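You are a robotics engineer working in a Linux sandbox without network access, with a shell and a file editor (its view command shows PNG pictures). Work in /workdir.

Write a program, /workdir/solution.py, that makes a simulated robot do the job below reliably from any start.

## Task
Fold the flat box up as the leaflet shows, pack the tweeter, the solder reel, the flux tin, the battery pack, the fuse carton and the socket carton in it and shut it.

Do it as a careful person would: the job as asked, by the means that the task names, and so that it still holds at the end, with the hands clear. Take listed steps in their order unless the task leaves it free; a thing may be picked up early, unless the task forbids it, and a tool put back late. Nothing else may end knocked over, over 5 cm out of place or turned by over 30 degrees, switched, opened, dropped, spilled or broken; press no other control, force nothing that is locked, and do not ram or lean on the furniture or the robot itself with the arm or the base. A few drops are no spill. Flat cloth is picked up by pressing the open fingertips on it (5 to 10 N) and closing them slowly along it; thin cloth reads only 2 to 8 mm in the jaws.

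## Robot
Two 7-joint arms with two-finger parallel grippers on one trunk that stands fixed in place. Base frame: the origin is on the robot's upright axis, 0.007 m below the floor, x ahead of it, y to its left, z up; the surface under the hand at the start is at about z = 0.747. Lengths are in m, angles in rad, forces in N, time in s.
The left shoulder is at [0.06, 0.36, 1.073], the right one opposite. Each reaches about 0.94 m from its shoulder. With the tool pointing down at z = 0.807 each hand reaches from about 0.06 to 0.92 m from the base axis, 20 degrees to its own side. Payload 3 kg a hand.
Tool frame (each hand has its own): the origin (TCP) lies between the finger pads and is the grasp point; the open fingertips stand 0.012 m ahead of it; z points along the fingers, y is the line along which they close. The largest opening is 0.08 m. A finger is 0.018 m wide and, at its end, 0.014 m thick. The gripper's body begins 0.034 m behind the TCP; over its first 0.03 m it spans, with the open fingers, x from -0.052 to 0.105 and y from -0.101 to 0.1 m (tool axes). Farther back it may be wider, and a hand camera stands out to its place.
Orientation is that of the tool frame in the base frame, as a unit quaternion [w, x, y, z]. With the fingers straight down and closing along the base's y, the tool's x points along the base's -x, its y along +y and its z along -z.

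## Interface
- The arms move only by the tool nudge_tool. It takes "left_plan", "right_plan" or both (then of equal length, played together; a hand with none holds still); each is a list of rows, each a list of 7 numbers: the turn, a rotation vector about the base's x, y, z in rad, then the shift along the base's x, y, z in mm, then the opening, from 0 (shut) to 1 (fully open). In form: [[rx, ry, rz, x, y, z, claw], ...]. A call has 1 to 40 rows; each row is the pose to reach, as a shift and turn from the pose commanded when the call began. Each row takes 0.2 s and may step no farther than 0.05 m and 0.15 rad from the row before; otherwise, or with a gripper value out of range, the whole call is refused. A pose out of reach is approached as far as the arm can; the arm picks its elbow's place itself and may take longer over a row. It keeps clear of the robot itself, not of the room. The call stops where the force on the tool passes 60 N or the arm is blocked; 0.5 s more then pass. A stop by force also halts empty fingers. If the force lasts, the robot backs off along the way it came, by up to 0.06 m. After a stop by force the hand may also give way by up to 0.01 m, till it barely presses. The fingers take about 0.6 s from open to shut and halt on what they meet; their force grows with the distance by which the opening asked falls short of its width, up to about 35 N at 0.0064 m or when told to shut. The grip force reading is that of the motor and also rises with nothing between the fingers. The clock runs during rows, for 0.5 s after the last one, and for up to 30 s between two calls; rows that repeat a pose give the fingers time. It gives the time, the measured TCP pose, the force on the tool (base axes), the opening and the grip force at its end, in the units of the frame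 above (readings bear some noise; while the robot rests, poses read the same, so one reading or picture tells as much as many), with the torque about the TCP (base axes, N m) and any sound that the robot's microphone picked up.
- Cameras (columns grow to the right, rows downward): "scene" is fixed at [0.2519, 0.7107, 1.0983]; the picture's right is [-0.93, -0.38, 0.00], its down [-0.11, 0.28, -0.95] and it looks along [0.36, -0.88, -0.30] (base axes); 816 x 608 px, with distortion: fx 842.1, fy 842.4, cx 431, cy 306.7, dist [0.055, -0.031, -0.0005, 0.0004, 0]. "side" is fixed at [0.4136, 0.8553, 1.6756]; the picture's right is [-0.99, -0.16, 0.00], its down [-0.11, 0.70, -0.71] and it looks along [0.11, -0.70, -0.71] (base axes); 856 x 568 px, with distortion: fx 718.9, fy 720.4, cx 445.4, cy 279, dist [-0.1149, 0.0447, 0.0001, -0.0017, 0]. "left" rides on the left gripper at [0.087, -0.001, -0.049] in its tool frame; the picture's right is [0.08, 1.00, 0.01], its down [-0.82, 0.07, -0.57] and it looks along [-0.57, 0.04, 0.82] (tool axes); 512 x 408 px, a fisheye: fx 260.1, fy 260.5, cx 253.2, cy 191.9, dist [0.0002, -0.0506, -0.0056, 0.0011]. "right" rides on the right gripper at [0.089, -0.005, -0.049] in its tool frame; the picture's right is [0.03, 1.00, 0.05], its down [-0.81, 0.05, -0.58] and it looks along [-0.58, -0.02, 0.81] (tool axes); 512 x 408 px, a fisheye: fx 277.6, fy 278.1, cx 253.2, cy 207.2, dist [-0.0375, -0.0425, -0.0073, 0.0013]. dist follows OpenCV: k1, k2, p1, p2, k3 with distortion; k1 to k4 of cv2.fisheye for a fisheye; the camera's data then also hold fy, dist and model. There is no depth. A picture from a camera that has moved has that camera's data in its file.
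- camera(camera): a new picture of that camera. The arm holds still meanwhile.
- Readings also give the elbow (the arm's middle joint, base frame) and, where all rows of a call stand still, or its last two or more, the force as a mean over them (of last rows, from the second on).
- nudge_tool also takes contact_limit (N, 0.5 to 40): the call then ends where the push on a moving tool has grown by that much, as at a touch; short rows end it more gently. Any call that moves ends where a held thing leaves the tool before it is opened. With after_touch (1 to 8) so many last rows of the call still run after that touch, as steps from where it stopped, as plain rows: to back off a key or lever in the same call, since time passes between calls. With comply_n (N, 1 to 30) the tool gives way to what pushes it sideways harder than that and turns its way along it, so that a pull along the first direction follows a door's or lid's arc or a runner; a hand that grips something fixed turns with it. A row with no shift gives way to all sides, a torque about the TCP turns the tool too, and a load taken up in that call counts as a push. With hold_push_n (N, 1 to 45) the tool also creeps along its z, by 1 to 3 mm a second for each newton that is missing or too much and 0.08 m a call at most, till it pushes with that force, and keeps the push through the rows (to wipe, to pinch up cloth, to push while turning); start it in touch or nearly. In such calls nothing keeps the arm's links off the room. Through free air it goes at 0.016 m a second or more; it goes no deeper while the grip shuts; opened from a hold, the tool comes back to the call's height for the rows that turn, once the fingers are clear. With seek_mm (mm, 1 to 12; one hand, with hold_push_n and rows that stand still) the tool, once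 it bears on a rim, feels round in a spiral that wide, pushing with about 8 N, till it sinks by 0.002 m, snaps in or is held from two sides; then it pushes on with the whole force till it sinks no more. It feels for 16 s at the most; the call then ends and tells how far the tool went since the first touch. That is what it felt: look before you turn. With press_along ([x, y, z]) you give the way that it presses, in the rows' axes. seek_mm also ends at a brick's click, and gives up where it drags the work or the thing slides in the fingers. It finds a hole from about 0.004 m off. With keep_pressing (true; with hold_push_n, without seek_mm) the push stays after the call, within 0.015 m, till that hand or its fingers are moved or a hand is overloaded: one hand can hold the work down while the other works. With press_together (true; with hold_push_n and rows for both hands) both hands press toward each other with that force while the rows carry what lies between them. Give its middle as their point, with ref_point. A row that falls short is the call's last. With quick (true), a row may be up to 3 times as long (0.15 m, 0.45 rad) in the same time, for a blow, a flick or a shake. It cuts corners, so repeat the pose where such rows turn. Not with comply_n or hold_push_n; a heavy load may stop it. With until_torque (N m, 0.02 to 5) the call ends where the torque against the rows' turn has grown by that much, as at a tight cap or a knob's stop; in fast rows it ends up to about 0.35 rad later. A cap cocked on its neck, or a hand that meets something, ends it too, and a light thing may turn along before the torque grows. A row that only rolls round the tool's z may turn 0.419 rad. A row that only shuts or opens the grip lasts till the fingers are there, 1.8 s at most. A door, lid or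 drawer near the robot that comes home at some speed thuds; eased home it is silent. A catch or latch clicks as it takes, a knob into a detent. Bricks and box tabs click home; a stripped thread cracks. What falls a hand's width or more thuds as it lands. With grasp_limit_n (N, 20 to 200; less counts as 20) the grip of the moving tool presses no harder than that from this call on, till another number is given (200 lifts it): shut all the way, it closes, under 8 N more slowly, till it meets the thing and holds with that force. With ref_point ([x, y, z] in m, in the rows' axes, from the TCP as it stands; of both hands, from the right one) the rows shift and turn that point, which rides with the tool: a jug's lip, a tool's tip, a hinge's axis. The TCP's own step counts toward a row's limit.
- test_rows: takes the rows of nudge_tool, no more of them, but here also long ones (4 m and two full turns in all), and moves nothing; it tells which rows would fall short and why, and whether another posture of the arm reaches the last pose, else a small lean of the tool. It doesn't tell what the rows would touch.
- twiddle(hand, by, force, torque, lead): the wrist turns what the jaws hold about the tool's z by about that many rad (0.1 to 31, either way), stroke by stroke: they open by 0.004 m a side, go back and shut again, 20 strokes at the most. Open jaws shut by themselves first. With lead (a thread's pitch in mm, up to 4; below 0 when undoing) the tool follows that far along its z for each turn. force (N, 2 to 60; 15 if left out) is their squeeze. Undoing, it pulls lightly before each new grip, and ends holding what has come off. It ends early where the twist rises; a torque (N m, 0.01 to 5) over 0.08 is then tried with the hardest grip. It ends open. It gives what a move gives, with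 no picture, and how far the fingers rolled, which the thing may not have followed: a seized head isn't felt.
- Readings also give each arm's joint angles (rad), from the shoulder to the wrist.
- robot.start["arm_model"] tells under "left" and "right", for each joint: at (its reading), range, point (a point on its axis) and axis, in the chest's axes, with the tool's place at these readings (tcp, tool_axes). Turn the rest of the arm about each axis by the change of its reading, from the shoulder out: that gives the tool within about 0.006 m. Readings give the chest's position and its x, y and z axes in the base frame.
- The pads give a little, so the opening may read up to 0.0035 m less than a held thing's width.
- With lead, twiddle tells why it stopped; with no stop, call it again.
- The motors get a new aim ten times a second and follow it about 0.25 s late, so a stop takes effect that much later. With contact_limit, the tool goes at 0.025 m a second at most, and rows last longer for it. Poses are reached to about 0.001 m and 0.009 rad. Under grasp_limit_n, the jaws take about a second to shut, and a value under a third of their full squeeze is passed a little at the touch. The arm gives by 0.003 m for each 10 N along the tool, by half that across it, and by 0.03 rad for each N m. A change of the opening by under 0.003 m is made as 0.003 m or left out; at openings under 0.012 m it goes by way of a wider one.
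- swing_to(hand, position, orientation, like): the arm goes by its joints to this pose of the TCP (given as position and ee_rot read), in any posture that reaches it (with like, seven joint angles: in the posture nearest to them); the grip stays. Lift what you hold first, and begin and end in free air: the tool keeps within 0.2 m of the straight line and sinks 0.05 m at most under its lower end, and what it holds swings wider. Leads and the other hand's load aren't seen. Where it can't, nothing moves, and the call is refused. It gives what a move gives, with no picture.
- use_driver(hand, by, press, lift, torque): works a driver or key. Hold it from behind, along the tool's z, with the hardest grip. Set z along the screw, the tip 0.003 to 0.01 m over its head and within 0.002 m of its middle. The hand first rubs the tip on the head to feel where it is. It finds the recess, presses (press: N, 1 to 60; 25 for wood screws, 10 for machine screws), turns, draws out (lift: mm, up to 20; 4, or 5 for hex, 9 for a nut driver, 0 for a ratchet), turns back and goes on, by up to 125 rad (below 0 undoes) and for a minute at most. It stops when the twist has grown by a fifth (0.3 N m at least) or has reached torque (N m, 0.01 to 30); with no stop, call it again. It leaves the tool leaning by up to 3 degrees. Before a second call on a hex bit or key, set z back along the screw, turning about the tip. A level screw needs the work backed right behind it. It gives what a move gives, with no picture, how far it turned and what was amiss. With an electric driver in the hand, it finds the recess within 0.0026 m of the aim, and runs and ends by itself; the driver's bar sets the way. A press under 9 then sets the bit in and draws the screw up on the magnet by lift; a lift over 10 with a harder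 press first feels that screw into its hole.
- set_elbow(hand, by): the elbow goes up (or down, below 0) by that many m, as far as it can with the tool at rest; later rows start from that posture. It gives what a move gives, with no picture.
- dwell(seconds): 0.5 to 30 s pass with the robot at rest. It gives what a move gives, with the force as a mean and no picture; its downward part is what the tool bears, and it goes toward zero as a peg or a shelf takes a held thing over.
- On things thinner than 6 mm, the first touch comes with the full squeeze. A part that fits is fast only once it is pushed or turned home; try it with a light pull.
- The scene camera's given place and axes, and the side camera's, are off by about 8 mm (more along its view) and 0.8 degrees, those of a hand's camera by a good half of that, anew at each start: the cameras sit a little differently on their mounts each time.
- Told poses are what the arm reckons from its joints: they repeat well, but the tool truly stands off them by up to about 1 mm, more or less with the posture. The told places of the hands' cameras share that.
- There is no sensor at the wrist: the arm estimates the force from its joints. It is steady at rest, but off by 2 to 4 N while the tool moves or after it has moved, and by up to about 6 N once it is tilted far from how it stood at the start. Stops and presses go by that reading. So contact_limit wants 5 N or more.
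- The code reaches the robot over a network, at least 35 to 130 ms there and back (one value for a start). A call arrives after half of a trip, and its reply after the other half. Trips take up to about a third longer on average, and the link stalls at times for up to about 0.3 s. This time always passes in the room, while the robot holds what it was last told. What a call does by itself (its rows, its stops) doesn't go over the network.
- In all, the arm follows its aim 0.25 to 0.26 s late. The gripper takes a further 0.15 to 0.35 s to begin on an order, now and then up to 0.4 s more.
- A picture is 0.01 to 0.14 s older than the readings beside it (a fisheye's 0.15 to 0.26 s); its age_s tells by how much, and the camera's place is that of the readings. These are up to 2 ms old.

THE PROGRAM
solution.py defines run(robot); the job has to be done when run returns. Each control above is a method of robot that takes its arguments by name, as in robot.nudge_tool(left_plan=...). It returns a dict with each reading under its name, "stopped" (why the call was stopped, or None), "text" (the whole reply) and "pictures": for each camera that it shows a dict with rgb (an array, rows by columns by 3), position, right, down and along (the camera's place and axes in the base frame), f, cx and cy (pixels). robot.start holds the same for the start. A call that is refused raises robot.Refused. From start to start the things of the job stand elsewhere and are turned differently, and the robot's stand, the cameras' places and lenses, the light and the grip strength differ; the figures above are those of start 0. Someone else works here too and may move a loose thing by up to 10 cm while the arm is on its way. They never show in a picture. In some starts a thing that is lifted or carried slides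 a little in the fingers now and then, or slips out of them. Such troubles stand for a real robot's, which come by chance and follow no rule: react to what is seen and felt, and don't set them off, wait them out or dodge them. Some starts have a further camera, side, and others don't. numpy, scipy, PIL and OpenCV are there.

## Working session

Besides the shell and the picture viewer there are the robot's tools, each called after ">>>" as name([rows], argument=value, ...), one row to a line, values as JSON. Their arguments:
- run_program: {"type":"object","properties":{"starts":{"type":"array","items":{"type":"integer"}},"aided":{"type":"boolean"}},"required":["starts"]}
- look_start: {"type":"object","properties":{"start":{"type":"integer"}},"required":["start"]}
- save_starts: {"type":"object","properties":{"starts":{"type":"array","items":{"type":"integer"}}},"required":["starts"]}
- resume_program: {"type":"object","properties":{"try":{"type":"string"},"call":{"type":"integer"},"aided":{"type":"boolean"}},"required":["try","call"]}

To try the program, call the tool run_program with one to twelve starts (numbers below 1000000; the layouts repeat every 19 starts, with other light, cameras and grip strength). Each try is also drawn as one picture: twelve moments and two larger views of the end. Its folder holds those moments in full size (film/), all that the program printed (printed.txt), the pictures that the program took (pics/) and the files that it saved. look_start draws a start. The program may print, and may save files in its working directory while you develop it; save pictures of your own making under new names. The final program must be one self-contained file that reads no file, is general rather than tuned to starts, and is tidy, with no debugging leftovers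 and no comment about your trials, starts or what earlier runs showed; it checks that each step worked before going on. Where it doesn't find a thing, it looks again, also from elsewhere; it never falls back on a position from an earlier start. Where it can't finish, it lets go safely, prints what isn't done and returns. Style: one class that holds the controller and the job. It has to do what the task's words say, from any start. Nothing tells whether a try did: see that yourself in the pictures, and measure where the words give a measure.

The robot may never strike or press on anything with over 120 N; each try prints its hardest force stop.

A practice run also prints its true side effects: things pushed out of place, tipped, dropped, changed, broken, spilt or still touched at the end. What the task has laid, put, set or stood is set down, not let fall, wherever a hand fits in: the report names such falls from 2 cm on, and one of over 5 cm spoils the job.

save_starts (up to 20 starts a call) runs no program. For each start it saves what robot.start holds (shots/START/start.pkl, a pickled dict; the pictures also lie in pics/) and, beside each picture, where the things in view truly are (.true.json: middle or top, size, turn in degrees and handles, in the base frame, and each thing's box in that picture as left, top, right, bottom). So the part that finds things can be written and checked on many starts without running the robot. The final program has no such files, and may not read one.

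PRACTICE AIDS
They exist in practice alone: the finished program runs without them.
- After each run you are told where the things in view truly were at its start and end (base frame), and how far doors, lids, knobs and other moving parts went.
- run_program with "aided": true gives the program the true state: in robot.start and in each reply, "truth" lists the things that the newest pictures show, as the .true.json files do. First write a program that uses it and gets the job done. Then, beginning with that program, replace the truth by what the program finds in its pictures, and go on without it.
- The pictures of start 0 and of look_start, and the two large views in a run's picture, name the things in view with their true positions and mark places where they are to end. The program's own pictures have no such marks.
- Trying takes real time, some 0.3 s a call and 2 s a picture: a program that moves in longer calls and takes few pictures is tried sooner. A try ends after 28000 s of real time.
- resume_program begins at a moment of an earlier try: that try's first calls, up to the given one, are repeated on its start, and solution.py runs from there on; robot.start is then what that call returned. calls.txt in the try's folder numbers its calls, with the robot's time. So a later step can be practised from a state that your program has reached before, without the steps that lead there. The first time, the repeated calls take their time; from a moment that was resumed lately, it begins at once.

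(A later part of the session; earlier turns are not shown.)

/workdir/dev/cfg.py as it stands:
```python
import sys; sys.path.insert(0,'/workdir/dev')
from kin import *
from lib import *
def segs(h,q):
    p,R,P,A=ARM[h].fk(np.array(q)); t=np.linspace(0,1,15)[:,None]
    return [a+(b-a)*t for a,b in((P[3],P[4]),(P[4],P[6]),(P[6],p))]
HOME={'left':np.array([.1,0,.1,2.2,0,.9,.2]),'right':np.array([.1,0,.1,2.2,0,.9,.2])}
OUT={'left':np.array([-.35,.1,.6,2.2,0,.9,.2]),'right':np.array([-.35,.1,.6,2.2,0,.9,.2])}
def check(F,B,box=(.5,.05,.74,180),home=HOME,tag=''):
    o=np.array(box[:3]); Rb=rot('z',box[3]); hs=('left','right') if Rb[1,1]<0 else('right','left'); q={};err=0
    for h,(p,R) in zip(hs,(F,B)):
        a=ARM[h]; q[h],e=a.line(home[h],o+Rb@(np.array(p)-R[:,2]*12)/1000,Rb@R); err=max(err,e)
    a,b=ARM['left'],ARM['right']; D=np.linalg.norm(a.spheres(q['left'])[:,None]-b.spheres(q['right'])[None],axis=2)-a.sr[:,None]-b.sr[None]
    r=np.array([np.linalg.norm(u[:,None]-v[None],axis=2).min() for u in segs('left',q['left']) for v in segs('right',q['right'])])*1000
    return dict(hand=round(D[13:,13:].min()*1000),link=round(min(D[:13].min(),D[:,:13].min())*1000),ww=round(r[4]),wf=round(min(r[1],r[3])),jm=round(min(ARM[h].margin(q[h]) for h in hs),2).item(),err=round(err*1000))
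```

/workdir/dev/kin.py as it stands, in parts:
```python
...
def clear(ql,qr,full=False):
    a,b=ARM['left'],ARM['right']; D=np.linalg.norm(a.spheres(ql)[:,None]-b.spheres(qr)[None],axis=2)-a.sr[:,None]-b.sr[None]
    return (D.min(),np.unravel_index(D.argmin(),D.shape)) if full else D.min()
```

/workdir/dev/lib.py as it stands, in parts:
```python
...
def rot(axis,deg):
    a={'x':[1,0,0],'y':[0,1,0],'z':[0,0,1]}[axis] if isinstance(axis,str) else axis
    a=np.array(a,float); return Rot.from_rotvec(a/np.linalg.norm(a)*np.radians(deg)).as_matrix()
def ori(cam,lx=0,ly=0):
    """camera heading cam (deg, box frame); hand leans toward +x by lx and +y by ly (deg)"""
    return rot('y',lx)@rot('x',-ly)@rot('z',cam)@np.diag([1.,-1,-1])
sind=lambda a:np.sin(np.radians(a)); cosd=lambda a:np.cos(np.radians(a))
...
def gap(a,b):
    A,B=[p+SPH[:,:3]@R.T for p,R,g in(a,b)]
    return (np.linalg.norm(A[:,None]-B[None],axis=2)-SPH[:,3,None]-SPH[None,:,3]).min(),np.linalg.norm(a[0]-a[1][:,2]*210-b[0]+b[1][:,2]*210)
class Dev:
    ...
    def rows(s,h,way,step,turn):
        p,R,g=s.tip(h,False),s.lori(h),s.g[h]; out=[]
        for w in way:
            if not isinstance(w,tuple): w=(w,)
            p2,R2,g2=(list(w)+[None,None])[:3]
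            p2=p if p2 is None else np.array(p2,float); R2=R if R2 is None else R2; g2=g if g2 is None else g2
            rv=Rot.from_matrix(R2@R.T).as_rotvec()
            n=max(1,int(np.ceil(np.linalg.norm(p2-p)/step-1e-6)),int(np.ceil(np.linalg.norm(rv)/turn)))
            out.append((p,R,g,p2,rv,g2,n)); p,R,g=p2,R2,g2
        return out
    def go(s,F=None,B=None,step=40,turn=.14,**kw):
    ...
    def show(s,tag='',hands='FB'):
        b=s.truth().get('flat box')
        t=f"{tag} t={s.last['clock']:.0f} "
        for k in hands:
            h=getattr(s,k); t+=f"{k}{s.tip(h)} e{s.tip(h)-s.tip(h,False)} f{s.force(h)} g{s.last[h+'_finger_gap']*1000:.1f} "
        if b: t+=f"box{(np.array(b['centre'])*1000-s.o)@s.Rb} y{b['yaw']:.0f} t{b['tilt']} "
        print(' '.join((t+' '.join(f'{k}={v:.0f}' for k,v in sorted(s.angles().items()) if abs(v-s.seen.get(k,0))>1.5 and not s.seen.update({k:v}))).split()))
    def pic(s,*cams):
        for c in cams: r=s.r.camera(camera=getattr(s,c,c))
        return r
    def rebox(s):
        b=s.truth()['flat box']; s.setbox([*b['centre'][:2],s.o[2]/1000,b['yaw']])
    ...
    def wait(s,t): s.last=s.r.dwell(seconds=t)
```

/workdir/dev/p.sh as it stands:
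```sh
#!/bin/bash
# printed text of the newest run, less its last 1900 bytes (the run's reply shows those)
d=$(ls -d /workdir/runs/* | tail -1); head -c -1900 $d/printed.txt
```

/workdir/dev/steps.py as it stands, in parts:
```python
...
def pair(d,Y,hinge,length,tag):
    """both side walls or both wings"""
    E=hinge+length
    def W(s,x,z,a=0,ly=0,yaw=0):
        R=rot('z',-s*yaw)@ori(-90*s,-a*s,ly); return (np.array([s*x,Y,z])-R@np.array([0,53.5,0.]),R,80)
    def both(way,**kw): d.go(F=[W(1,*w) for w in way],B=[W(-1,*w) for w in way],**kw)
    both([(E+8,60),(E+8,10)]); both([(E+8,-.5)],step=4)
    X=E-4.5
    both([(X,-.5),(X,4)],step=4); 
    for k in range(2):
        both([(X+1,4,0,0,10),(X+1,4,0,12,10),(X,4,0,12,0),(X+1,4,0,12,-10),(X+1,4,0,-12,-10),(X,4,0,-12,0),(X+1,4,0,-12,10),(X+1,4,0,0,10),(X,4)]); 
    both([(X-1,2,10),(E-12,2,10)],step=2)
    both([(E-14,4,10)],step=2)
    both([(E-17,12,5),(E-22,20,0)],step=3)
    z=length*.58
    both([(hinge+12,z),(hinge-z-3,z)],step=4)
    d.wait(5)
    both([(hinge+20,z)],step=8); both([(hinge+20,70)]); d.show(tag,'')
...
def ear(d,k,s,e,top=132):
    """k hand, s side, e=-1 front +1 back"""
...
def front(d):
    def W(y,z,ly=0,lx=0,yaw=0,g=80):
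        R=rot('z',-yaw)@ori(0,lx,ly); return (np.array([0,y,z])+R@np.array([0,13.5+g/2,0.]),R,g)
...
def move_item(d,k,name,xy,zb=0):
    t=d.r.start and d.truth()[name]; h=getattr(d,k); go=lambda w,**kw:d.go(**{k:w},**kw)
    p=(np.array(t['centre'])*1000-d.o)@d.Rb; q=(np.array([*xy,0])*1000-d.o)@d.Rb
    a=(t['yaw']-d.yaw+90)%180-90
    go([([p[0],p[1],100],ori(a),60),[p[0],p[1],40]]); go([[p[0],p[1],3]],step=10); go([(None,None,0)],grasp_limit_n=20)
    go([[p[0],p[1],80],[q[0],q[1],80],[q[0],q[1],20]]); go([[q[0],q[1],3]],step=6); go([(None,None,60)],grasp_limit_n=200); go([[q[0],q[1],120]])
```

>>> run_program(starts=[3], aided=true)

```text
start 3: the program crashed; ended at 117 s after 54 calls; force stops 0; side effects: spares front is still touched; spares inner is still touched; picture: runs/028_start3/film.png
truly, at the start (base frame, m): flat box middle [0.514, 0.082, 0.746], turned 175.0 degrees; tweeter middle [0.592, 0.393, 0.756], turned -35.0 degrees; flat box inside top [0.514, 0.08, 0.748], turned 175.0 degrees; solder reel middle [0.49, 0.442, 0.755], turned 116.0 degrees; flux tin middle [0.684, -0.208, 0.753], turned 71.0 degrees; battery pack middle [0.442, 0.356, 0.753], turned 163.0 degrees; fuse carton middle [0.537, -0.282, 0.754], turned 49.0 degrees; socket carton middle [0.517, -0.361, 0.755], turned 120.0 degrees; flat box left lid wing middle [0.605, -0.133, 0.746], turned to 0.0 degrees (shut 90.0, open 0.0); flat box lid flap middle [0.488, -0.215, 0.746], turned to 0.0 degrees (shut 90.0, open 0.0); flat box lid middle [0.496, -0.121, 0.746], turned to 0.0 degrees (shut 90.0, open 0.0); flat box inner wall middle [0.528, 0.237, 0.746], turned to 0.0 degrees (shut 90.0, open 0.0); flat box right front ear middle [0.405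, 0.199, 0.746], turned to -0.0 degrees (shut 90.0, open 0.0); flat box wall top middle [0.526, 0.211, 0.746], turned to -0.0 degrees (shut 90.0, open 0.0); flat box left back ear middle [0.624, -0.032, 0.746], turned to 0.0 degrees (shut 90.0, open 0.0); flat box front wall middle [0.524, 0.186, 0.746], turned to -0.0 degrees (shut 90.0, open 0.0)
truly, at the end (base frame, m): flat box middle [0.464, 0.07, 0.746], turned 180.0 degrees; tweeter middle [0.592, 0.393, 0.756], turned -35.0 degrees; flat box inside top [0.463, 0.068, 0.748], turned 180.0 degrees; solder reel middle [0.49, 0.442, 0.755], turned 116.0 degrees; flux tin middle [0.684, -0.208, 0.753], turned 71.0 degrees; battery pack middle [0.681, 0.3, 0.753], turned 163.0 degrees; fuse carton middle [0.537, -0.282, 0.754], turned 49.0 degrees; socket carton middle [0.517, -0.361, 0.755], turned 120.0 degrees; flat box inner wall middle [0.464, 0.142, 0.772], turned to 98.1 degrees (shut 90.0, open 0.0); flat box front wall middle [0.464, 0.152, 0.769], turned to 89.0 degrees (shut 90.0, open 0.0); flat box wall top middle [0.464, 0.149, 0.793], turned to 73.3 degrees (shut 90.0, open 0.0); flat box right front ear middle [0.395, 0.149, 0.77], turned to 89.5 degrees (shut 90.0, open 0.0); flat box left front ear middle [0.533, 0.148, 0.77], turned to 89.5 degrees (shut 90.0, open 0.0); flat box lid middle [0.463, -0.134, 0.746], turned to 0.0 degrees (shut 90.0, open 0.0); flat box right side middle [0.366, 0.07, 0.769], turned to 88.2 degrees (shut 90.0, open 0.0); flat box left side middle [0.561, 0.069, 0.769], turned to 88.2 degrees (shut 90.0, open 0.0)
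truly, parts that move: flat box left lid wing turns from 90 (shut) to 0 (open) degrees: 0 at the start, 0 to 0 on the way, 0 at the end; flat box lid flap turns from 90 (shut) to 0 (open) degrees: 0 at the start, 0 to 0 on the way, 0 at the end; flat box lid turns from 90 (shut) to 0 (open) degrees: 0 at the start, 0 to 0 on the way, 0 at the end; flat box inner wall turns from 90 (shut) to 0 (open) degrees: 0 at the start, 0 to 98.1 on the way, 98.1 at the end; flat box right front ear turns from 90 (shut) to 0 (open) degrees: -0 at the start, -1.3 to 138.3 on the way, 89.5 at the end; flat box wall top turns from 90 (shut) to 0 (open) degrees: -0 at the start, -0 to 97.2 on the way, 73.3 at the end; flat box left back ear turns from 90 (shut) to 0 (open) degrees: 0 at the start, -7.4 to 2.7 on the way, -0.7 at the end; flat box front wall turns from 90 (shut) to 0 (open) degrees: -0 at the start, -0 to 94.4 on the way, 89 at the end
-4.9 -0.9] f[ 0.7 -12.3 -1.7] g78.7 box[-2. -1. 1.] y180 t0 RS=76
up t=101 F[ 0.8 -132.5 88.1] e[0.8 0. 0.1] f[ 1.1 -3.2 0.1] g80.0 box[-3. 2. 1.] y180 t0 FW=87 IW=6 LS=78 RFE=88 WT=7
over t=102 F[ 0.6 -116.2 85.1] e[ 0.6 -0.7 0.1] f[-0.1 -4.3 -0.1] g79.6 box[-3. 2. 1.] y180 t0 FW=94 IW=9 LFE=108 RFE=105 WT=11
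over t=103 F[ 0.2 -104.8 77.7] e[0.2 0.7 2.7] f[ 2.7 -2.4 5.6] g80.0 box[-3. 2. 1.] y180 t0 IW=13 LFE=112 RFE=107 WT=25
over t=104 F[ -0.6 -103.3 65.6] e[-0.6 1.1 3.4] f[ 1.9 -0.8 5.5] g80.0 box[-3. 2. 1.] y180 t0 LFE=102 RFE=103 WT=39
over t=106 F[ -0.6 -97.4 53.3] e[-0.6 1.6 3.8] f[2.6 0.3 7.8] g80.0 box[-3. 2. 1.] y180 t0 LFE=108 RFE=109 WT=54
over t=106 F[ -0.7 -95.2 46.1] e[-0.7 -0.5 5.4] f[ 3.1 -6.1 12.2] g79.6 box[-3. 2. 1.] y180 t0 LFE=111 RFE=111 WT=63
over t=107 F[ -1.3 -91. 45.8] e[-1.3 -2.3 7.1] f[ 1.4 -9. 14.8] g79.4 box[-3. 2. 1.] y180 t0 WT=65
pinch t=112 F[ -1.8 -66.9 40.3] e[-1.8 -0. 7. ] f[ 2.6 -5.3 16.2] g35.0 box[-3. -2. 1.] y179 t0 FW=91 LFE=101 LS=91 RFE=107 RS=92 WT=88
pinch t=113 F[ -0.2 -66.3 23.6] e[-0.2 0.4 1.6] f[2.5 0.5 4.5] g35.0 box[-2. -0. 1.] y179 t0 IW=45 LFE=91 LS=89 RFE=92 RS=89
pinch t=114 F[ -0.1 -68.6 16.8] e[-0.1 1.1 0.8] f[2.3 1.2 4. ] g29.3 box[-3. -0. 1.] y180 t0 IW=49 WT=97
pinch t=115 F[ -0.1 -73. 14.9] e[-0.1 1. 2.9] f[3. 1.3 7.3] g21.5 box[-3. -0. 1.] y180 t0 FW=89 IW=65 RFE=90 WT=94
   ! ['stopped in row 1 (left hand): the held thing left the tool; the commanded pose is now the measured one']
STOP t=117 F[ -0.1 -76.2 12.6] e[0. 0. 0.] f[1.3 1.3 1.6] g14.8 B[ 0.4 199.8 80. ] e[ 0.4 -0.2 -0. ] f[ 0.9 -1.4 -1.9] g80.0 box[-2. -0. 1.] y180 t0 IW=98 WT=73
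Traceback (most recent call last):
  File "solution.py", line 18, in run
    front(d)
    ~~~~~^^^
  File "/workdir/dev/steps.py", line 49, in front
    go([(y+13.5,z,ly,0,0,y+84.5)],step=4); d.show('pinch','F')
    ~~^^^^^^^^^^^^^^^^^^^^^^^^^^^^^^^^^^^
  File "/workdir/dev/steps.py", line 38, in <lambda>
    go=lambda way,**kw:d.go(F=[W(*w) for w in way],**kw)
                       ~~~~^^^^^^^^^^^^^^^^^^^^^^^^^^^^^
  File "/workdir/dev/lib.py", line 76, in go
    if not kw.get('contact_limit'): s.show('STOP'); raise RuntimeError('stopped')
                                                    ^^^^^^^^^^^^^^^^^^^^^^^^^^^^^
RuntimeError: stopped
```

```bash
cd /workdir; dev/p.sh
```

```text
sides t=54 box[-4. 2. 1.] y180 t0 LS=82 RS=78
-> t=69 box[-1. -1. 1.] y180 t0 RFE=79
-> t=81 box[-2. -2. 1.] y180 t0 LFE=78 LS=80
pre t=87 F[ 0.6 -230.4 2.1] e[ 0.6 -4.9 -0.9] f[ 0.7 -12.3 -1.7] g78.7 box[-2. -1. 1.] y180 t0 RS=76
up t=101 F[ 0.8 -132.5 88.1] e[0.8 0. 0.1] f[ 1.1 -3.2 0.1] g80.0 box[-3. 2. 1.] y180 t0 FW=87 IW=6 LS=78 RFE=88 WT=7
over t=102 F[ 0.6 -116.2 85.1] e[ 0.6 -0.7 0.1] f[-0.1 -4.3 -0.1] g79.6 box[-3. 2. 1.] y180 t0 FW=94 IW=9 LFE=108 RFE=105 WT=11
over t=103 F[ 0.2 -104.8 77.7] e[0.2 0.7 2.7] f[ 2.7 -2.4 5.6] g80.0 box[-3. 2. 1.] y180 t0 IW=13 LFE=112 RFE=107 WT=25
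over t=104 F[ -0.6 -103.3 65.6] e[-0.6 1.1 3.4] f[ 1.9 -0.8 5.5] g80.0 box[-3. 2. 1.] y180 t0 LFE=102 RFE=103 WT=39
over t=106 F[ -0.6 -97.4 53.3] e[-0.6 1.6 3.8] f[2.6
```

```bash
cd /workdir; sed -i "s/if not kw.get('contact_limit'): s.show/if not kw.get('contact_limit') and 'left the tool' not in s.last['text']: s.show/" dev/lib.py
cat > solution.py <<'E'
import sys; sys.path.insert(0,'/workdir/dev')
from steps import *
def run(robot):
    d=Dev(robot); d.show()
    d.go(F=[([0,-78,12],ori(0),0)]*2,grasp_limit_n=20); d.show('shut','F')
    d.go(F=[(None,None,0)]); d.show('shut','F')
    d.go(F=[(None,None,30)]); d.show('open','F')
    d.go(F=[[0,-78,150]]); d.show('up','F')
    d.pic('scene','F')
E
```

```text
(no output)
```

>>> resume_program(try="028_start3", call=54, aided=true)

```text
start 3: the program ran to its end; ended at 122 s after 6 calls; force stops 0; side effects: none; picture: runs/029_start3/film.png
truly, at the start (base frame, m): flat box middle [0.514, 0.082, 0.746], turned 175.0 degrees; tweeter middle [0.592, 0.393, 0.756], turned -35.0 degrees; flat box inside top [0.514, 0.08, 0.748], turned 175.0 degrees; solder reel middle [0.49, 0.442, 0.755], turned 116.0 degrees; flux tin middle [0.684, -0.208, 0.753], turned 71.0 degrees; battery pack middle [0.442, 0.356, 0.753], turned 163.0 degrees; fuse carton middle [0.537, -0.282, 0.754], turned 49.0 degrees; socket carton middle [0.517, -0.361, 0.755], turned 120.0 degrees; flat box left lid wing middle [0.605, -0.133, 0.746], turned to 0.0 degrees (shut 90.0, open 0.0); flat box lid flap middle [0.488, -0.215, 0.746], turned to 0.0 degrees (shut 90.0, open 0.0); flat box lid middle [0.496, -0.121, 0.746], turned to 0.0 degrees (shut 90.0, open 0.0); flat box inner wall middle [0.528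, 0.237, 0.746], turned to 0.0 degrees (shut 90.0, open 0.0); flat box right front ear middle [0.405, 0.199, 0.746], turned to -0.0 degrees (shut 90.0, open 0.0); flat box wall top middle [0.526, 0.211, 0.746], turned to -0.0 degrees (shut 90.0, open 0.0); flat box left back ear middle [0.624, -0.032, 0.746], turned to 0.0 degrees (shut 90.0, open 0.0); flat box front wall middle [0.524, 0.186, 0.746], turned to -0.0 degrees (shut 90.0, open 0.0)
truly, at the end (base frame, m): flat box middle [0.466, 0.068, 0.746], turned 180.0 degrees; tweeter middle [0.592, 0.393, 0.756], turned -35.0 degrees; flat box inside top [0.466, 0.066, 0.748], turned 180.0 degrees; solder reel middle [0.49, 0.442, 0.755], turned 116.0 degrees; flux tin middle [0.684, -0.208, 0.753], turned 71.0 degrees; battery pack middle [0.681, 0.3, 0.753], turned 163.0 degrees; fuse carton middle [0.537, -0.282, 0.754], turned 49.0 degrees; socket carton middle [0.517, -0.361, 0.755], turned 120.0 degrees; flat box lid middle [0.465, -0.136, 0.746], turned to 0.0 degrees (shut 90.0, open 0.0); flat box inner wall middle [0.466, 0.155, 0.796], turned to 56.5 degrees (shut 90.0, open 0.0); flat box wall top middle [0.466, 0.176, 0.785], turned to 50.5 degrees (shut 90.0, open 0.0); flat box back wall middle [0.466, -0.037, 0.746], turned to -0.0 degrees (shut 90.0, open 0.0); flat box lid flap middle [0.465, -0.23, 0.746], turned to 0.0 degrees (shut 90.0, open 0.0); flat box right lid wing middle [0.356, -0.138, 0.747], turned to 0.4 degrees (shut 90.0, open 0.0); flat box front wall middle [0.466, 0.163, 0.764], turned to 52.1 degrees (shut 90.0, open 0.0); flat box left lid wing middle [0.575, -0.139, 0.747], turned to 1.2 degrees (shut 90.0, open 0.0)
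truly, parts that move: flat box left lid wing turns from 90 (shut) to 0 (open) degrees: 0 at the start, 0 to 1.2 on the way, 1.2 at the end; flat box lid flap turns from 90 (shut) to 0 (open) degrees: 0 at the start, 0 to 0 on the way, 0 at the end; flat box lid turns from 90 (shut) to 0 (open) degrees: 0 at the start, 0 to 0.1 on the way, 0 at the end; flat box inner wall turns from 90 (shut) to 0 (open) degrees: 0 at the start, 0 to 109.2 on the way, 56.5 at the end; flat box right front ear turns from 90 (shut) to 0 (open) degrees: -0 at the start, -1.3 to 138.3 on the way, 89.4 at the end; flat box wall top turns from 90 (shut) to 0 (open) degrees: -0 at the start, -0 to 97.2 on the way, 50.5 at the end; flat box left back ear turns from 90 (shut) to 0 (open) degrees: 0 at the start, -7.4 to 2.7 on the way, -0.7 at the end; flat box front wall turns from 90 (shut) to 0 (open) degrees: -0 at the start, -0 to 94.4 on the way, 52.1 at the end
t=117 F[ 1.9 -76.1 12.4] e[0. 0. 0.] f[1.3 1.3 1.6] g14.8 B[ 2.2 199.9 80.1] e[0. 0. 0.] f[ 0.9 -1.4 -1.9] g80.0 box[0. 0. 1.] y180 t0 FW=89 IW=98 LFE=90 LS=88 RFE=90 RS=88 WT=73
shut t=118 F[ -0.6 -78.3 12.9] e[-0.6 -0.3 0.9] f[4.1 1.6 1.3] g9.3 box[-3. -0. 2.] y180 t0 IW=109 WT=71
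shut t=119 F[ -0.6 -78.3 12.6] e[-0.6 -0.3 0.6] f[ 3.2 2.1 -0.4] g9.3 box[-3. -0. 2.] y180 t0
open t=120 F[ -0.5 -78.5 12. ] e[-0.5 -0.5 0. ] f[ 2.3 0.6 -1.2] g29.8 box[-3. -9. 1.] y180 t0 FW=87 IW=83 WT=69
up t=122 F[ -0. -78. 149.8] e[-0. -0. -0.2] f[ 1.4 0.8 -0.3] g29.5 box[-3. 2. 1.] y180 t0 FW=52 IW=56 WT=50
```

```bash
cd /workdir; cat > solution.py <<'E'
import sys; sys.path.insert(0,'/workdir/dev')
from steps import *
def run(robot):
    d=Dev(robot); d.show()
    d.go(F=[([0,-78,12],ori(0),0)]*2,grasp_limit_n=20); d.show('shut','F')
    for z in(8,4,0):
        d.go(F=[[0,-78,z]],step=2); d.show('down','F')
    d.go(F=[(None,None,30)]); d.show('open','F')
    d.go(F=[[0,-78,150]]); d.show('up','F')
    d.pic('scene','F')
E
```

```text
(no output)
```

>>> resume_program(try="028_start3", call=54, aided=true)

```text
start 3: the program ran to its end; ended at 124 s after 8 calls; force stops 0; side effects: none; picture: runs/030_start3/film.png
truly, at the start (base frame, m): flat box middle [0.514, 0.082, 0.746], turned 175.0 degrees; tweeter middle [0.592, 0.393, 0.756], turned -35.0 degrees; flat box inside top [0.514, 0.08, 0.748], turned 175.0 degrees; solder reel middle [0.49, 0.442, 0.755], turned 116.0 degrees; flux tin middle [0.684, -0.208, 0.753], turned 71.0 degrees; battery pack middle [0.442, 0.356, 0.753], turned 163.0 degrees; fuse carton middle [0.537, -0.282, 0.754], turned 49.0 degrees; socket carton middle [0.517, -0.361, 0.755], turned 120.0 degrees; flat box left lid wing middle [0.605, -0.133, 0.746], turned to 0.0 degrees (shut 90.0, open 0.0); flat box lid flap middle [0.488, -0.215, 0.746], turned to 0.0 degrees (shut 90.0, open 0.0); flat box lid middle [0.496, -0.121, 0.746], turned to 0.0 degrees (shut 90.0, open 0.0); flat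 box inner wall middle [0.528, 0.237, 0.746], turned to 0.0 degrees (shut 90.0, open 0.0); flat box right front ear middle [0.405, 0.199, 0.746], turned to -0.0 degrees (shut 90.0, open 0.0); flat box wall top middle [0.526, 0.211, 0.746], turned to -0.0 degrees (shut 90.0, open 0.0); flat box left back ear middle [0.624, -0.032, 0.746], turned to 0.0 degrees (shut 90.0, open 0.0); flat box front wall middle [0.524, 0.186, 0.746], turned to -0.0 degrees (shut 90.0, open 0.0)
truly, at the end (base frame, m): flat box middle [0.466, 0.069, 0.746], turned 180.0 degrees; tweeter middle [0.592, 0.393, 0.756], turned -35.0 degrees; flat box inside top [0.466, 0.068, 0.748], turned 180.0 degrees; solder reel middle [0.49, 0.442, 0.755], turned 116.0 degrees; flux tin middle [0.684, -0.208, 0.753], turned 71.0 degrees; battery pack middle [0.681, 0.3, 0.753], turned 163.0 degrees; fuse carton middle [0.537, -0.282, 0.754], turned 49.0 degrees; socket carton middle [0.517, -0.361, 0.755], turned 120.0 degrees; flat box lid middle [0.466, -0.134, 0.746], turned to 0.0 degrees (shut 90.0, open 0.0); flat box wall top middle [0.466, 0.148, 0.792], turned to 79.7 degrees (shut 90.0, open 0.0); flat box lid flap middle [0.466, -0.229, 0.746], turned to 0.0 degrees (shut 90.0, open 0.0); flat box back wall middle [0.466, -0.035, 0.746], turned to -0.0 degrees (shut 90.0, open 0.0); flat box inner wall middle [0.466, 0.144, 0.771], turned to 99.2 degrees (shut 90.0, open 0.0); flat box right lid wing middle [0.357, -0.137, 0.747], turned to 0.4 degrees (shut 90.0, open 0.0); flat box front wall middle [0.466, 0.151, 0.769], turned to 89.5 degrees (shut 90.0, open 0.0); flat box left lid wing middle [0.575, -0.137, 0.747], turned to 1.2 degrees (shut 90.0, open 0.0)
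truly, parts that move: flat box left lid wing turns from 90 (shut) to 0 (open) degrees: 0 at the start, 0 to 1.2 on the way, 1.2 at the end; flat box lid flap turns from 90 (shut) to 0 (open) degrees: 0 at the start, 0 to 0 on the way, 0 at the end; flat box lid turns from 90 (shut) to 0 (open) degrees: 0 at the start, 0 to 0 on the way, 0 at the end; flat box inner wall turns from 90 (shut) to 0 (open) degrees: 0 at the start, 0 to 109.2 on the way, 99.2 at the end; flat box right front ear turns from 90 (shut) to 0 (open) degrees: -0 at the start, -0 to 89.7 on the way, 89.6 at the end; flat box wall top turns from 90 (shut) to 0 (open) degrees: -0 at the start, -0 to 80.3 on the way, 79.7 at the end; flat box left back ear turns from 90 (shut) to 0 (open) degrees: 0 at the start, 0 to 0 on the way, 0 at the end; flat box front wall turns from 90 (shut) to 0 (open) degrees: -0 at the start, -0 to 90.1 on the way, 89.5 at the end
t=117 F[ 1.9 -76.1 12.4] e[0. 0. 0.] f[1.3 1.3 1.6] g14.8 B[ 2.2 199.9 80.1] e[0. 0. 0.] f[ 0.9 -1.4 -1.9] g80.0 box[0. 0. 1.] y180 t0 FW=89 IW=98 LS=88 RFE=90 RS=88 WT=73
shut t=118 F[ -0.6 -78.3 12.7] e[-0.6 -0.3 0.7] f[ 3.2 1.9 -0.5] g9.3 box[-3. -0. 2.] y180 t0 IW=109 WT=71
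down t=119 F[ -0.8 -78.2 12.3] e[-0.8 -0.2 4.3] f[ 6.8 0.1 10.7] g9.3 box[-3. -0. 1.] y180 t0
down t=120 F[ -0.9 -78.3 11.9] e[-0.9 -0.3 7.9] f[ 9.3 -1.1 20.6] g9.3 box[-3. 1. 1.] y180 t0 IW=105 WT=76
   ! ['heard: click, click']
down t=121 F[ -1.2 -78.1 9.6] e[-1.2 -0.1 9.6] f[10. -2.8 27.8] g9.3 box[-3. 1. 1.] y180 t0 IW=100 WT=80
open t=122 F[ -1.2 -78. 9.5] e[-1.2 -0. 9.5] f[ 2.6 -0.5 -0.3] g30.4 box[-3. 1. 1.] y180 t0
up t=124 F[ -0.3 -78.4 150.6] e[-0.3 -0.4 0.6] f[ 0.9 1.3 -0.6] g30.4 box[-3. 1. 1.] y180 t0
```

```bash
cd /workdir
cat > solution.py <<'E'
import sys; sys.path.insert(0,'/workdir/dev')
from steps import *
def run(robot):
    d=Dev(robot); d.show()
    d.go(F=[([0,-40,90],ori(-90),80),[0,-40,14]],step=25); d.go(F=[[0,-40,-5]],step=4); d.show('pin','F')
    ear(d,'B',1,1); ear(d,'B',-1,1)
    d.go(F=[[0,-40,90]],B=[([-195,220,80],ori(90),80)])
    d.go(F=[[195,50,90]]); d.rebox()
    pair(d,220,92,38,'wings'); d.rebox()
    d.go(F=[[195,0,120]])
    d.pic('scene','side')
E
python3 - <<'E'
import sys; sys.path.insert(0,'/workdir/dev')
from cfg import *
for y0 in(.07,.15):
  for x in(195,120): print(y0,x,check(([x,220,10],ori(-90)),([-x,220,10],ori(90)),(.466,y0,.745,180)))
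for x in(195,120): print('sides',x,check(([x,0,10],ori(-90)),([-x,0,10],ori(90)),(.466,.07,.745,180)))
E
```

```text
0.07 195 {'hand': 178, 'link': 161, 'ww': 331, 'wf': 300, 'jm': 0.88, 'err': 0}
0.07 120 {'hand': 28, 'link': 60, 'ww': 201, 'wf': 201, 'jm': 0.92, 'err': 0}
0.15 195 {'hand': 178, 'link': 171, 'ww': 340, 'wf': 314, 'jm': 0.63, 'err': 0}
0.15 120 {'hand': 28, 'link': 69, 'ww': 211, 'wf': 212, 'jm': 0.75, 'err': 0}
sides 195 {'hand': 178, 'link': 185, 'ww': 351, 'wf': 326, 'jm': 0.26, 'err': 0}
sides 120 {'hand': 28, 'link': 82, 'ww': 221, 'wf': 225, 'jm': 0.4, 'err': 0}
```

```bash
cd /workdir; python3 - <<'E'
s=open('dev/steps.py').read()
s=s.replace("both([(hinge+12,z),(hinge-z-3,z)],step=4)","d.show('up'); both([(hinge+12,z),(hinge-z-3,z,-6)],step=4); d.show('in')\n    if tag=='wings':\n        both([(hinge-z-6,z-8,-6)],step=2); d.show('in')")
open('dev/steps.py','w').write(s)
E
```

```text
(no output)
```

>>> resume_program(try="030_start3", call=60, aided=true)

```text
start 3: the program ran to its end; ended at 187 s after 28 calls; force stops 0; side effects: none; picture: runs/031_start3/film.png
truly, at the start (base frame, m): flat box middle [0.514, 0.082, 0.746], turned 175.0 degrees; tweeter middle [0.592, 0.393, 0.756], turned -35.0 degrees; flat box inside top [0.514, 0.08, 0.748], turned 175.0 degrees; solder reel middle [0.49, 0.442, 0.755], turned 116.0 degrees; flux tin middle [0.684, -0.208, 0.753], turned 71.0 degrees; battery pack middle [0.442, 0.356, 0.753], turned 163.0 degrees; fuse carton middle [0.537, -0.282, 0.754], turned 49.0 degrees; socket carton middle [0.517, -0.361, 0.755], turned 120.0 degrees; flat box left lid wing middle [0.605, -0.133, 0.746], turned to 0.0 degrees (shut 90.0, open 0.0); flat box lid flap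 middle [0.488, -0.215, 0.746], turned to 0.0 degrees (shut 90.0, open 0.0); flat box lid middle [0.496, -0.121, 0.746], turned to 0.0 degrees (shut 90.0, open 0.0); flat box inner wall middle [0.528, 0.237, 0.746], turned to 0.0 degrees (shut 90.0, open 0.0); flat box right front ear middle [0.405, 0.199, 0.746], turned to -0.0 degrees (shut 90.0, open 0.0); flat box wall top middle [0.526, 0.211, 0.746], turned to -0.0 degrees (shut 90.0, open 0.0); flat box left back ear middle [0.624, -0.032, 0.746], turned to 0.0 degrees (shut 90.0, open 0.0); flat box front wall middle [0.524, 0.186, 0.746], turned to -0.0 degrees (shut 90.0, open 0.0)
truly, at the end (base frame, m): flat box middle [0.507, 0.071, 0.746], turned -178.0 degrees; tweeter middle [0.592, 0.393, 0.756], turned -35.0 degrees; flat box inside top [0.507, 0.069, 0.748], turned -178.0 degrees; solder reel middle [0.49, 0.442, 0.755], turned 116.0 degrees; flux tin middle [0.684, -0.208, 0.753], turned 71.0 degrees; battery pack middle [0.681, 0.3, 0.753], turned 163.0 degrees; fuse carton middle [0.537, -0.282, 0.754], turned 49.0 degrees; socket carton middle [0.517, -0.361, 0.755], turned 120.0 degrees; flat box left lid wing middle [0.608, -0.133, 0.763], turned to 76.3 degrees (shut 90.0, open 0.0); flat box right side middle [0.41, 0.068, 0.769], turned to 88.8 degrees (shut 90.0, open 0.0); flat box lid middle [0.512, -0.132, 0.746], turned to 0.1 degrees (shut 90.0, open 0.0); flat box left back ear middle [0.581, -0.011, 0.769], turned to 78.3 degrees (shut 90.0, open 0.0); flat box lid flap middle [0.515, -0.227, 0.747], turned to 1.0 degrees (shut 90.0, open 0.0); flat box right back ear middle [0.434, -0.023, 0.769], turned to 57.9 degrees (shut 90.0, open 0.0); flat box right front ear middle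 [0.436, 0.147, 0.77], turned to 89.6 degrees (shut 90.0, open 0.0); flat box back wall middle [0.509, -0.033, 0.746], turned to -0.1 degrees (shut 90.0, open 0.0)
truly, parts that move: flat box left lid wing turns from 90 (shut) to 0 (open) degrees: 0 at the start, 0 to 96.2 on the way, 76.3 at the end; flat box lid flap turns from 90 (shut) to 0 (open) degrees: 0 at the start, 0 to 1 on the way, 1 at the end; flat box lid turns from 90 (shut) to 0 (open) degrees: 0 at the start, -3.8 to 0.1 on the way, 0.1 at the end; flat box inner wall turns from 90 (shut) to 0 (open) degrees: 0 at the start, 0 to 109.2 on the way, 99.2 at the end; flat box right front ear turns from 90 (shut) to 0 (open) degrees: -0 at the start, -0 to 89.7 on the way, 89.6 at the end; flat box wall top turns from 90 (shut) to 0 (open) degrees: -0 at the start, -0 to 80.3 on the way, 79.7 at the end; flat box left back ear turns from 90 (shut) to 0 (open) degrees: 0 at the start, -0.7 to 136.8 on the way, 78.3 at the end; flat box front wall turns from 90 (shut) to 0 (open) degrees: -0 at the start, -0 to 90.1 on the way, 89.5 at the end
t=124 F[ 2.7 -79.5 150.5] e[0. 0. 0.] f[ 0.9 1.3 -0.6] g30.4 B[ 5. 198.8 80.2] e[0. 0. 0.] f[ 1.2 -0.5 -2.3] g80.0 box[0. 0. 1.] y180 t0 FW=90 IW=99 WT=80
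pin t=129 F[ -0.6 -39.7 3. ] e[-0.6 0.3 8. ] f[ 8.4 -5.6 25.1] g80.0 box[0. 0. 1.] y180 t0 LS=89 RFE=90 RS=89
   ~ clearance [ 32.7 155.3]
   ! ['right hand out of reach, approached as far as the arm can: row 12 (row 12: the arm would meet the other arm; short by 0.012 m and 0.0 rad)']
   ~ clearance [ 44.5 168. ]
   ! ['right hand out of reach, approached as far as the arm can: row 1 (row 1: the arm would meet the other arm; short by 0.007 m and 0.0 rad)']
-> t=139 box[-1. -0. 1.] y180 t0 RBE=102
   ~ clearance [ 43.4 174.9]
   ~ clearance [ 32.7 155.3]
   ~ clearance [ 44.5 168. ]
-> t=151 box[-1. -0. 1.] y180 t0 LBE=79
up t=172 F[164. 220.5 19.4] e[ 2.5 0.5 -0.6] f[ 5.8 -1.2 -0.8] g79.4 B[-163.2 220.3 22.8] e[-1.7 0.3 2.8] f[-4.5 -0.7 1.7] g79.6 box[-15. -0. 12.] y-180 t6 LW=96 RBE=58 RW=8
in t=175 F[120.9 220.1 15.5] e[ 0.8 0.1 -1. ] f[ 2.6 -1.1 -0.2] g80.0 B[-120.1 220. 16.3] e[ 0. 0. -0.2] f[-1.3 -1.2 -0.5] g80.0 box[-40. -2. 1.] y-178 t0 LW=76 RW=4
in t=177 F[116.9 219.9 8. ] e[-0.2 -0.1 -0.5] f[ 3.2 -0.2 -0.1] g80.0 B[-117.4 220.8 8.6] e[-0.3 0.8 0.1] f[-0.1 -1.3 0.5] g80.0 box[-40. -2. 1.] y-178 t0
wings t=185 box[-40. -2. 1.] y-178 t0
```

```bash
cd /workdir; sed -n 72,82p runs/031_start3/calls.txt | tr '\n' ';'; python3 - <<'E'
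s=open('dev/steps.py').read()
a=s.index("    both([(X-1,2,10)"); b=s.index("    d.wait(5)")
s=s[:a]+'''    def arc(*rows,**kw):
        f=lambda s,t,n,a:W(s,hinge+length*cosd(t)-n*.41,max(2,length*sind(t)-9)+(.09*n if s>0 else -.12*n),a)
        d.go(F=[f(1,*r) for r in rows],B=[f(-1,*r) for r in rows],**kw); d.show(f'arc{rows[-1][0]}')
    arc((0,11,15),(14,32,15),step=2)
    arc((25,25,12),step=2); arc((35,18,8),step=2); arc((45,14,4),(60,11,0),step=2)
    z=length*.58
    both([(hinge+8,z),(hinge-z-3,z,-6)],step=4); d.show('in')
    if tag=='wings':
        both([(hinge-z-6,z-8,-6)],step=2); d.show('in')
'''+s[b:]
open('dev/steps.py','w').write(s)
E
cat > solution.py <<'E'
import sys; sys.path.insert(0,'/workdir/dev')
from steps import *
def run(robot):
    d=Dev(robot); d.show('','')
    pair(d,220,92,38,'wings'); d.rebox()
    d.go(F=[[195,0,120]])
    d.pic('scene','side')
E
```

```text
72 154.2 s nudge_tool;73 156.1 s nudge_tool;74 157.3 s nudge_tool;75 159.0 s nudge_tool;76 163.3 s nudge_tool;77 167.7 s nudge_tool;78 169.8 s nudge_tool;79 170.8 s nudge_tool;80 172.1 s nudge_tool;81 175.1 s nudge_tool;82 176.6 s nudge_tool;
```

>>> resume_program(try="031_start3", call=72, aided=true)

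```text
start 3: the program ran to its end; ended at 189 s after 17 calls; force stops 0; side effects: none; picture: runs/032_start3/film.png
truly, at the start (base frame, m): flat box middle [0.514, 0.082, 0.746], turned 175.0 degrees; tweeter middle [0.592, 0.393, 0.756], turned -35.0 degrees; flat box inside top [0.514, 0.08, 0.748], turned 175.0 degrees; solder reel middle [0.49, 0.442, 0.755], turned 116.0 degrees; flux tin middle [0.684, -0.208, 0.753], turned 71.0 degrees; battery pack middle [0.442, 0.356, 0.753], turned 163.0 degrees; fuse carton middle [0.537, -0.282, 0.754], turned 49.0 degrees; socket carton middle [0.517, -0.361, 0.755], turned 120.0 degrees; flat box left lid wing middle [0.605, -0.133, 0.746], turned to 0.0 degrees (shut 90.0, open 0.0); flat box lid flap middle [0.488, -0.215, 0.746], turned to 0.0 degrees (shut 90.0, open 0.0); flat box lid middle [0.496, -0.121, 0.746], turned to 0.0 degrees (shut 90.0, open 0.0); flat box inner wall middle [0.528, 0.237, 0.746], turned to 0.0 degrees (shut 90.0, open 0.0); flat box right front ear middle [0.405, 0.199, 0.746], turned to -0.0 degrees (shut 90.0, open 0.0); flat box wall top middle [0.526, 0.211, 0.746], turned to -0.0 degrees (shut 90.0, open 0.0); flat box left back ear middle [0.624, -0.032, 0.746], turned to 0.0 degrees (shut 90.0, open 0.0); flat box front wall middle [0.524, 0.186, 0.746], turned to -0.0 degrees (shut 90.0, open 0.0)
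truly, at the end (base frame, m): flat box middle [0.496, 0.063, 0.746], turned -176.0 degrees; tweeter middle [0.592, 0.393, 0.756], turned -35.0 degrees; flat box inside top [0.497, 0.061, 0.748], turned -176.0 degrees; solder reel middle [0.49, 0.442, 0.755], turned 116.0 degrees; flux tin middle [0.684, -0.208, 0.753], turned 71.0 degrees; battery pack middle [0.681, 0.3, 0.753], turned 163.0 degrees; fuse carton middle [0.537, -0.282, 0.754], turned 49.0 degrees; socket carton middle [0.517, -0.361, 0.755], turned 120.0 degrees; flat box left lid wing middle [0.603, -0.135, 0.764], turned to 93.8 degrees (shut 90.0, open 0.0); flat box lid middle [0.512, -0.14, 0.746], turned to -0.0 degrees (shut 90.0, open 0.0); flat box right side middle [0.4, 0.056, 0.769], turned to 88.7 degrees (shut 90.0, open 0.0); flat box left back ear middle [0.575, -0.014, 0.769], turned to 78.4 degrees (shut 90.0, open 0.0); flat box lid flap middle [0.52, -0.234, 0.747], turned to 1.4 degrees (shut 90.0, open 0.0); flat box right front ear middle [0.422, 0.136, 0.77], turned to 89.6 degrees (shut 90.0, open 0.0); flat box right back ear middle [0.428, -0.034, 0.769], turned to 57.9 degrees (shut 90.0, open 0.0); flat box back wall middle [0.505, -0.041, 0.746], turned to 0.0 degrees (shut 90.0, open 0.0)
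truly, parts that move: flat box left lid wing turns from 90 (shut) to 0 (open) degrees: 0 at the start, 0 to 159.6 on the way, 93.8 at the end; flat box lid flap turns from 90 (shut) to 0 (open) degrees: 0 at the start, 0 to 2.1 on the way, 1.4 at the end; flat box lid turns from 90 (shut) to 0 (open) degrees: 0 at the start, -3.8 to 0.3 on the way, -0 at the end; flat box inner wall turns from 90 (shut) to 0 (open) degrees: 0 at the start, 0 to 99.2 on the way, 99.2 at the end; flat box right front ear turns from 90 (shut) to 0 (open) degrees: -0 at the start, -0 to 89.6 on the way, 89.6 at the end; flat box wall top turns from 90 (shut) to 0 (open) degrees: -0 at the start, -0 to 79.7 on the way, 79.7 at the end; flat box left back ear turns from 90 (shut) to 0 (open) degrees: 0 at the start, -0.7 to 136.8 on the way, 78.4 at the end; flat box front wall turns from 90 (shut) to 0 (open) degrees: -0 at the start, -0 to 89.5 on the way, 89.5 at the end
t=154 box[0. 0. 1.] y180 t0 LBE=79 RBE=58 RFE=90 RS=89
arc14 t=171 F[181. 220.6 16.1] e[13.6 0.6 -2.6] f[28.7 -0.2 1.8] g77.3 B[-178.9 221.3 17.6] e[-11.5 1.3 5.6] f[-30.2 -1.8 1.8] g77.3 box[2. 1. 4.] y-180 t2 BW=-2 FLAP=2 LID=-2 LW=14 RW=12
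arc25 t=172 F[176.2 220.6 19.1] e[ 7.7 0.6 -1.3] f[21. -1.7 1.2] g78.3 B[-175.6 220.5 19.7] e[-7. 0.5 4.5] f[-19.2 -1.4 2. ] g78.3 box[1. 1. 3.] y-180 t1 LW=25 RW=24
arc35 t=173 F[172.7 220.9 22.5] e[4. 0.9 0.7] f[15.2 -1. 3.2] g78.8 B[-173.3 220.1 21.1] e[-4.6 0.1 3.1] f[-12.6 -1.8 2.5] g78.8 box[1. 1. 1.] y-180 t0 BW=-0 LID=0 LW=37 RW=41
arc60 t=175 F[161.2 220.2 25. ] e[1.2 0.2 0.1] f[ 7.4 -0.6 0.3] g79.4 B[-162.3 219.9 23.7] e[-2.3 -0.1 1.1] f[-5.7 -1.6 0.1] g79.4 box[2. 0. 1.] y-180 t0 LW=61 RW=68
in t=177 F[119.7 220.7 17.3] e[-0.5 0.7 0.8] f[5. 2.3 0.9] g79.6 B[-121.3 219.3 17.4] e[-1.2 -0.7 0.9] f[-3.5 -0.3 1.1] g79.8 box[-9. -0. 2.] y-180 t0 LS=89 LW=147 RW=130
in t=179 F[114.9 220.8 11.8] e[-2.2 0.8 3.3] f[ 0.7 -0.5 6.4] g80.0 B[-116.9 219.5 9.6] e[ 0.3 -0.5 1.1] f[-0.1 -0.3 1.7] g80.0 box[-9. -0. 1.] y-180 t0 LW=159 RW=145
wings t=187 box[-29. 6. 1.] y-176 t0 LW=94 RW=85
```

```bash
cd /workdir
python3 - <<'E'
s=open('dev/steps.py').read()
s+='''def flap(d,top=166):
    def W(y,z,ly=0,lx=0,yaw=0,g=80):
        R=rot('z',yaw)@ori(0,lx,ly); return (np.array([0,y,z])-R@np.array([0,13.5+g/2,0.]),R,g)
    go=lambda way,**kw:d.go(B=[W(*w) for w in way],**kw)
    go([(328,80),(328,10)])
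    d.go(F=[([0,150,90],ori(-90,0,-12),80),[0,150,14]],step=25); d.go(F=[[0,150,-9]],step=4)
    Y=312
    go([(328,-.5),(Y,-.5),(Y,2)],step=4); d.show('pre')
    go([(Y+1,2,0,0,10),(Y+1,2,0,12,10),(Y,2,0,12,0),(Y+1,2,0,12,-10),(Y+1,2,0,-12,-10),(Y,2,0,-12,0),(Y+1,2,0,-12,10),(Y+1,2,0,0,10),(Y,2)]); d.show('cycle')
    for t in(20,45,90):
        go([(279.6+39.4*cosd(u)-7,max(2,39.4*sind(u)-6)) for u in(t*.7,t)],step=3); d.show(f'arc{t}')
    A=lambda u,r=31:(279.6+r*cosd(u)+1.5*sind(u),1.5+r*sind(u)-1.5*cosd(u))
    go([A(u) for u in(110,125,140,150)],step=4); d.show('150')
    d.go(F=[[0,148,20],[0,120,90],[0,-40,90]],step=15)
    go([A(top)],step=3); d.show('top','B'); d.wait(5)
    go([A(u) for u in(150,130,110,90,70)]+[(300,80)],step=8); d.show('flap','')
'''
open('dev/steps.py','w').write(s)
E
cat > solution.py <<'E'
import sys; sys.path.insert(0,'/workdir/dev')
from steps import *
def run(robot):
    d=Dev(robot); d.show('','')
    move_item(d,'B','fuse carton',(.62,-.33))
    flap(d)
    d.pic('scene')
E
```

```text
(no output)
```

>>> resume_program(try="032_start3", call=89, aided=true)

```text
start 3: the program crashed; ended at 203 s after 8 calls; force stops 1, the hardest at 129 N; side effects: sp jacks is still touched; picture: runs/033_start3/film.png
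truly, at the start (base frame, m): flat box middle [0.514, 0.082, 0.746], turned 175.0 degrees; tweeter middle [0.592, 0.393, 0.756], turned -35.0 degrees; flat box inside top [0.514, 0.08, 0.748], turned 175.0 degrees; solder reel middle [0.49, 0.442, 0.755], turned 116.0 degrees; flux tin middle [0.684, -0.208, 0.753], turned 71.0 degrees; battery pack middle [0.442, 0.356, 0.753], turned 163.0 degrees; fuse carton middle [0.537, -0.282, 0.754], turned 49.0 degrees; socket carton middle [0.517, -0.361, 0.755], turned 120.0 degrees; flat box left lid wing middle [0.605, -0.133, 0.746], turned to 0.0 degrees (shut 90.0, open 0.0); flat box lid flap middle [0.488, -0.215, 0.746], turned to 0.0 degrees (shut 90.0, open 0.0); flat box lid middle [0.496, -0.121, 0.746], turned to 0.0 degrees (shut 90.0, open 0.0); flat box inner wall middle [0.528, 0.237, 0.746], turned to 0.0 degrees (shut 90.0, open 0.0); flat box right front ear middle [0.405, 0.199, 0.746], turned to -0.0 degrees (shut 90.0, open 0.0); flat box wall top middle [0.526, 0.211, 0.746], turned to -0.0 degrees (shut 90.0, open 0.0); flat box left back ear middle [0.624, -0.032, 0.746], turned to 0.0 degrees (shut 90.0, open 0.0); flat box front wall middle [0.524, 0.186, 0.746], turned to -0.0 degrees (shut 90.0, open 0.0)
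truly, at the end (base frame, m): flat box middle [0.496, 0.063, 0.746], turned -175.0 degrees; tweeter middle [0.592, 0.393, 0.756], turned -35.0 degrees; flat box inside top [0.497, 0.062, 0.748], turned -175.0 degrees; solder reel middle [0.49, 0.442, 0.755], turned 116.0 degrees; flux tin middle [0.684, -0.208, 0.753], turned 71.0 degrees; battery pack middle [0.681, 0.3, 0.753], turned 163.0 degrees; fuse carton middle [0.621, -0.331, 0.754], turned 49.0 degrees; socket carton middle [0.518, -0.361, 0.755], turned 120.0 degrees; flat box lid flap middle [0.52, -0.234, 0.746], turned to 0.2 degrees (shut 90.0, open 0.0); flat box right side middle [0.4, 0.056, 0.769], turned to 88.7 degrees (shut 90.0, open 0.0); flat box lid middle [0.512, -0.139, 0.746], turned to -0.0 degrees (shut 90.0, open 0.0); flat box right back ear middle [0.428, -0.034, 0.769], turned to 57.9 degrees (shut 90.0, open 0.0); flat box right lid wing middle [0.419, -0.15, 0.764], turned to 84.8 degrees (shut 90.0, open 0.0); flat box left lid wing middle [0.603, -0.135, 0.764], turned to 93.8 degrees (shut 90.0, open 0.0); flat box wall top middle [0.49, 0.142, 0.792], turned to 79.7 degrees (shut 90.0, open 0.0); flat box inner wall middle [0.49, 0.138, 0.771], turned to 99.2 degrees (shut 90.0, open 0.0)
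truly, parts that move: flat box left lid wing turns from 90 (shut) to 0 (open) degrees: 0 at the start, 0 to 159.6 on the way, 93.8 at the end; flat box lid flap turns from 90 (shut) to 0 (open) degrees: 0 at the start, 0 to 2.1 on the way, 0.2 at the end; flat box lid turns from 90 (shut) to 0 (open) degrees: 0 at the start, -3.8 to 0.3 on the way, -0 at the end; flat box inner wall turns from 90 (shut) to 0 (open) degrees: 0 at the start, 0 to 99.2 on the way, 99.2 at the end; flat box right front ear turns from 90 (shut) to 0 (open) degrees: -0 at the start, -0 to -0 on the way, -0 at the end; flat box wall top turns from 90 (shut) to 0 (open) degrees: -0 at the start, -0 to 79.7 on the way, 79.7 at the end; flat box left back ear turns from 90 (shut) to 0 (open) degrees: 0 at the start, 0 to 78.6 on the way, 78.4 at the end; flat box front wall turns from 90 (shut) to 0 (open) degrees: -0 at the start, -0 to 89.5 on the way, 89.5 at the end
t=189 box[0. 0. 1.] y-176 t0 LBE=78 LW=94 RBE=58 RS=89 RW=85
   ! ['stopped in row 8 (right hand): the force on the tool passed its limit at 129 N (the readings are from after the stop); the commanded pose is now the measured one']
STOP t=203 F[194.2 0.3 120.8] e[-0.2 0.5 0.2] f[ 0.6 -0.7 -0.8] g80.0 B[ 0.2 382.1 20.1] e[0. 0. 0.] f[ 0.7 -1.3 2.9] g80.0 box[0. 0. 1.] y-175 t0 IW=99 WT=80
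Traceback (most recent call last):
  File "solution.py", line 6, in run
    flap(d)
    ~~~~^^^
  File "/workdir/dev/steps.py", line 64, in flap
    go([(328,80),(328,10)])
    ~~^^^^^^^^^^^^^^^^^^^^^
  File "/workdir/dev/steps.py", line 63, in <lambda>
    go=lambda way,**kw:d.go(B=[W(*w) for w in way],**kw)
                       ~~~~^^^^^^^^^^^^^^^^^^^^^^^^^^^^^
  File "/workdir/dev/lib.py", line 76, in go
    if not kw.get('contact_limit') and 'left the tool' not in s.last['text']: s.show('STOP'); raise RuntimeError('stopped')
                                                                                              ^^^^^^^^^^^^^^^^^^^^^^^^^^^^^
RuntimeError: stopped
```

```bash
cd /workdir
python3 - <<'E'
s=open('dev/lib.py').read()
s=s.replace("            out.append((p,R,g,p2,rv,g2,n));","            if p2[2]<35: n=max(n,int((p[2]-p2[2])/10))\n            out.append((p,R,g,p2,rv,g2,n));")
open('dev/lib.py','w').write(s)
E
sed -i "s/move_item(d,'B','fuse carton',(.62,-.33))/move_item(d,'B','fuse carton',(.62,-.33)); move_item(d,'B','socket carton',(.42,-.36))/" solution.py
```

```text
(no output)
```

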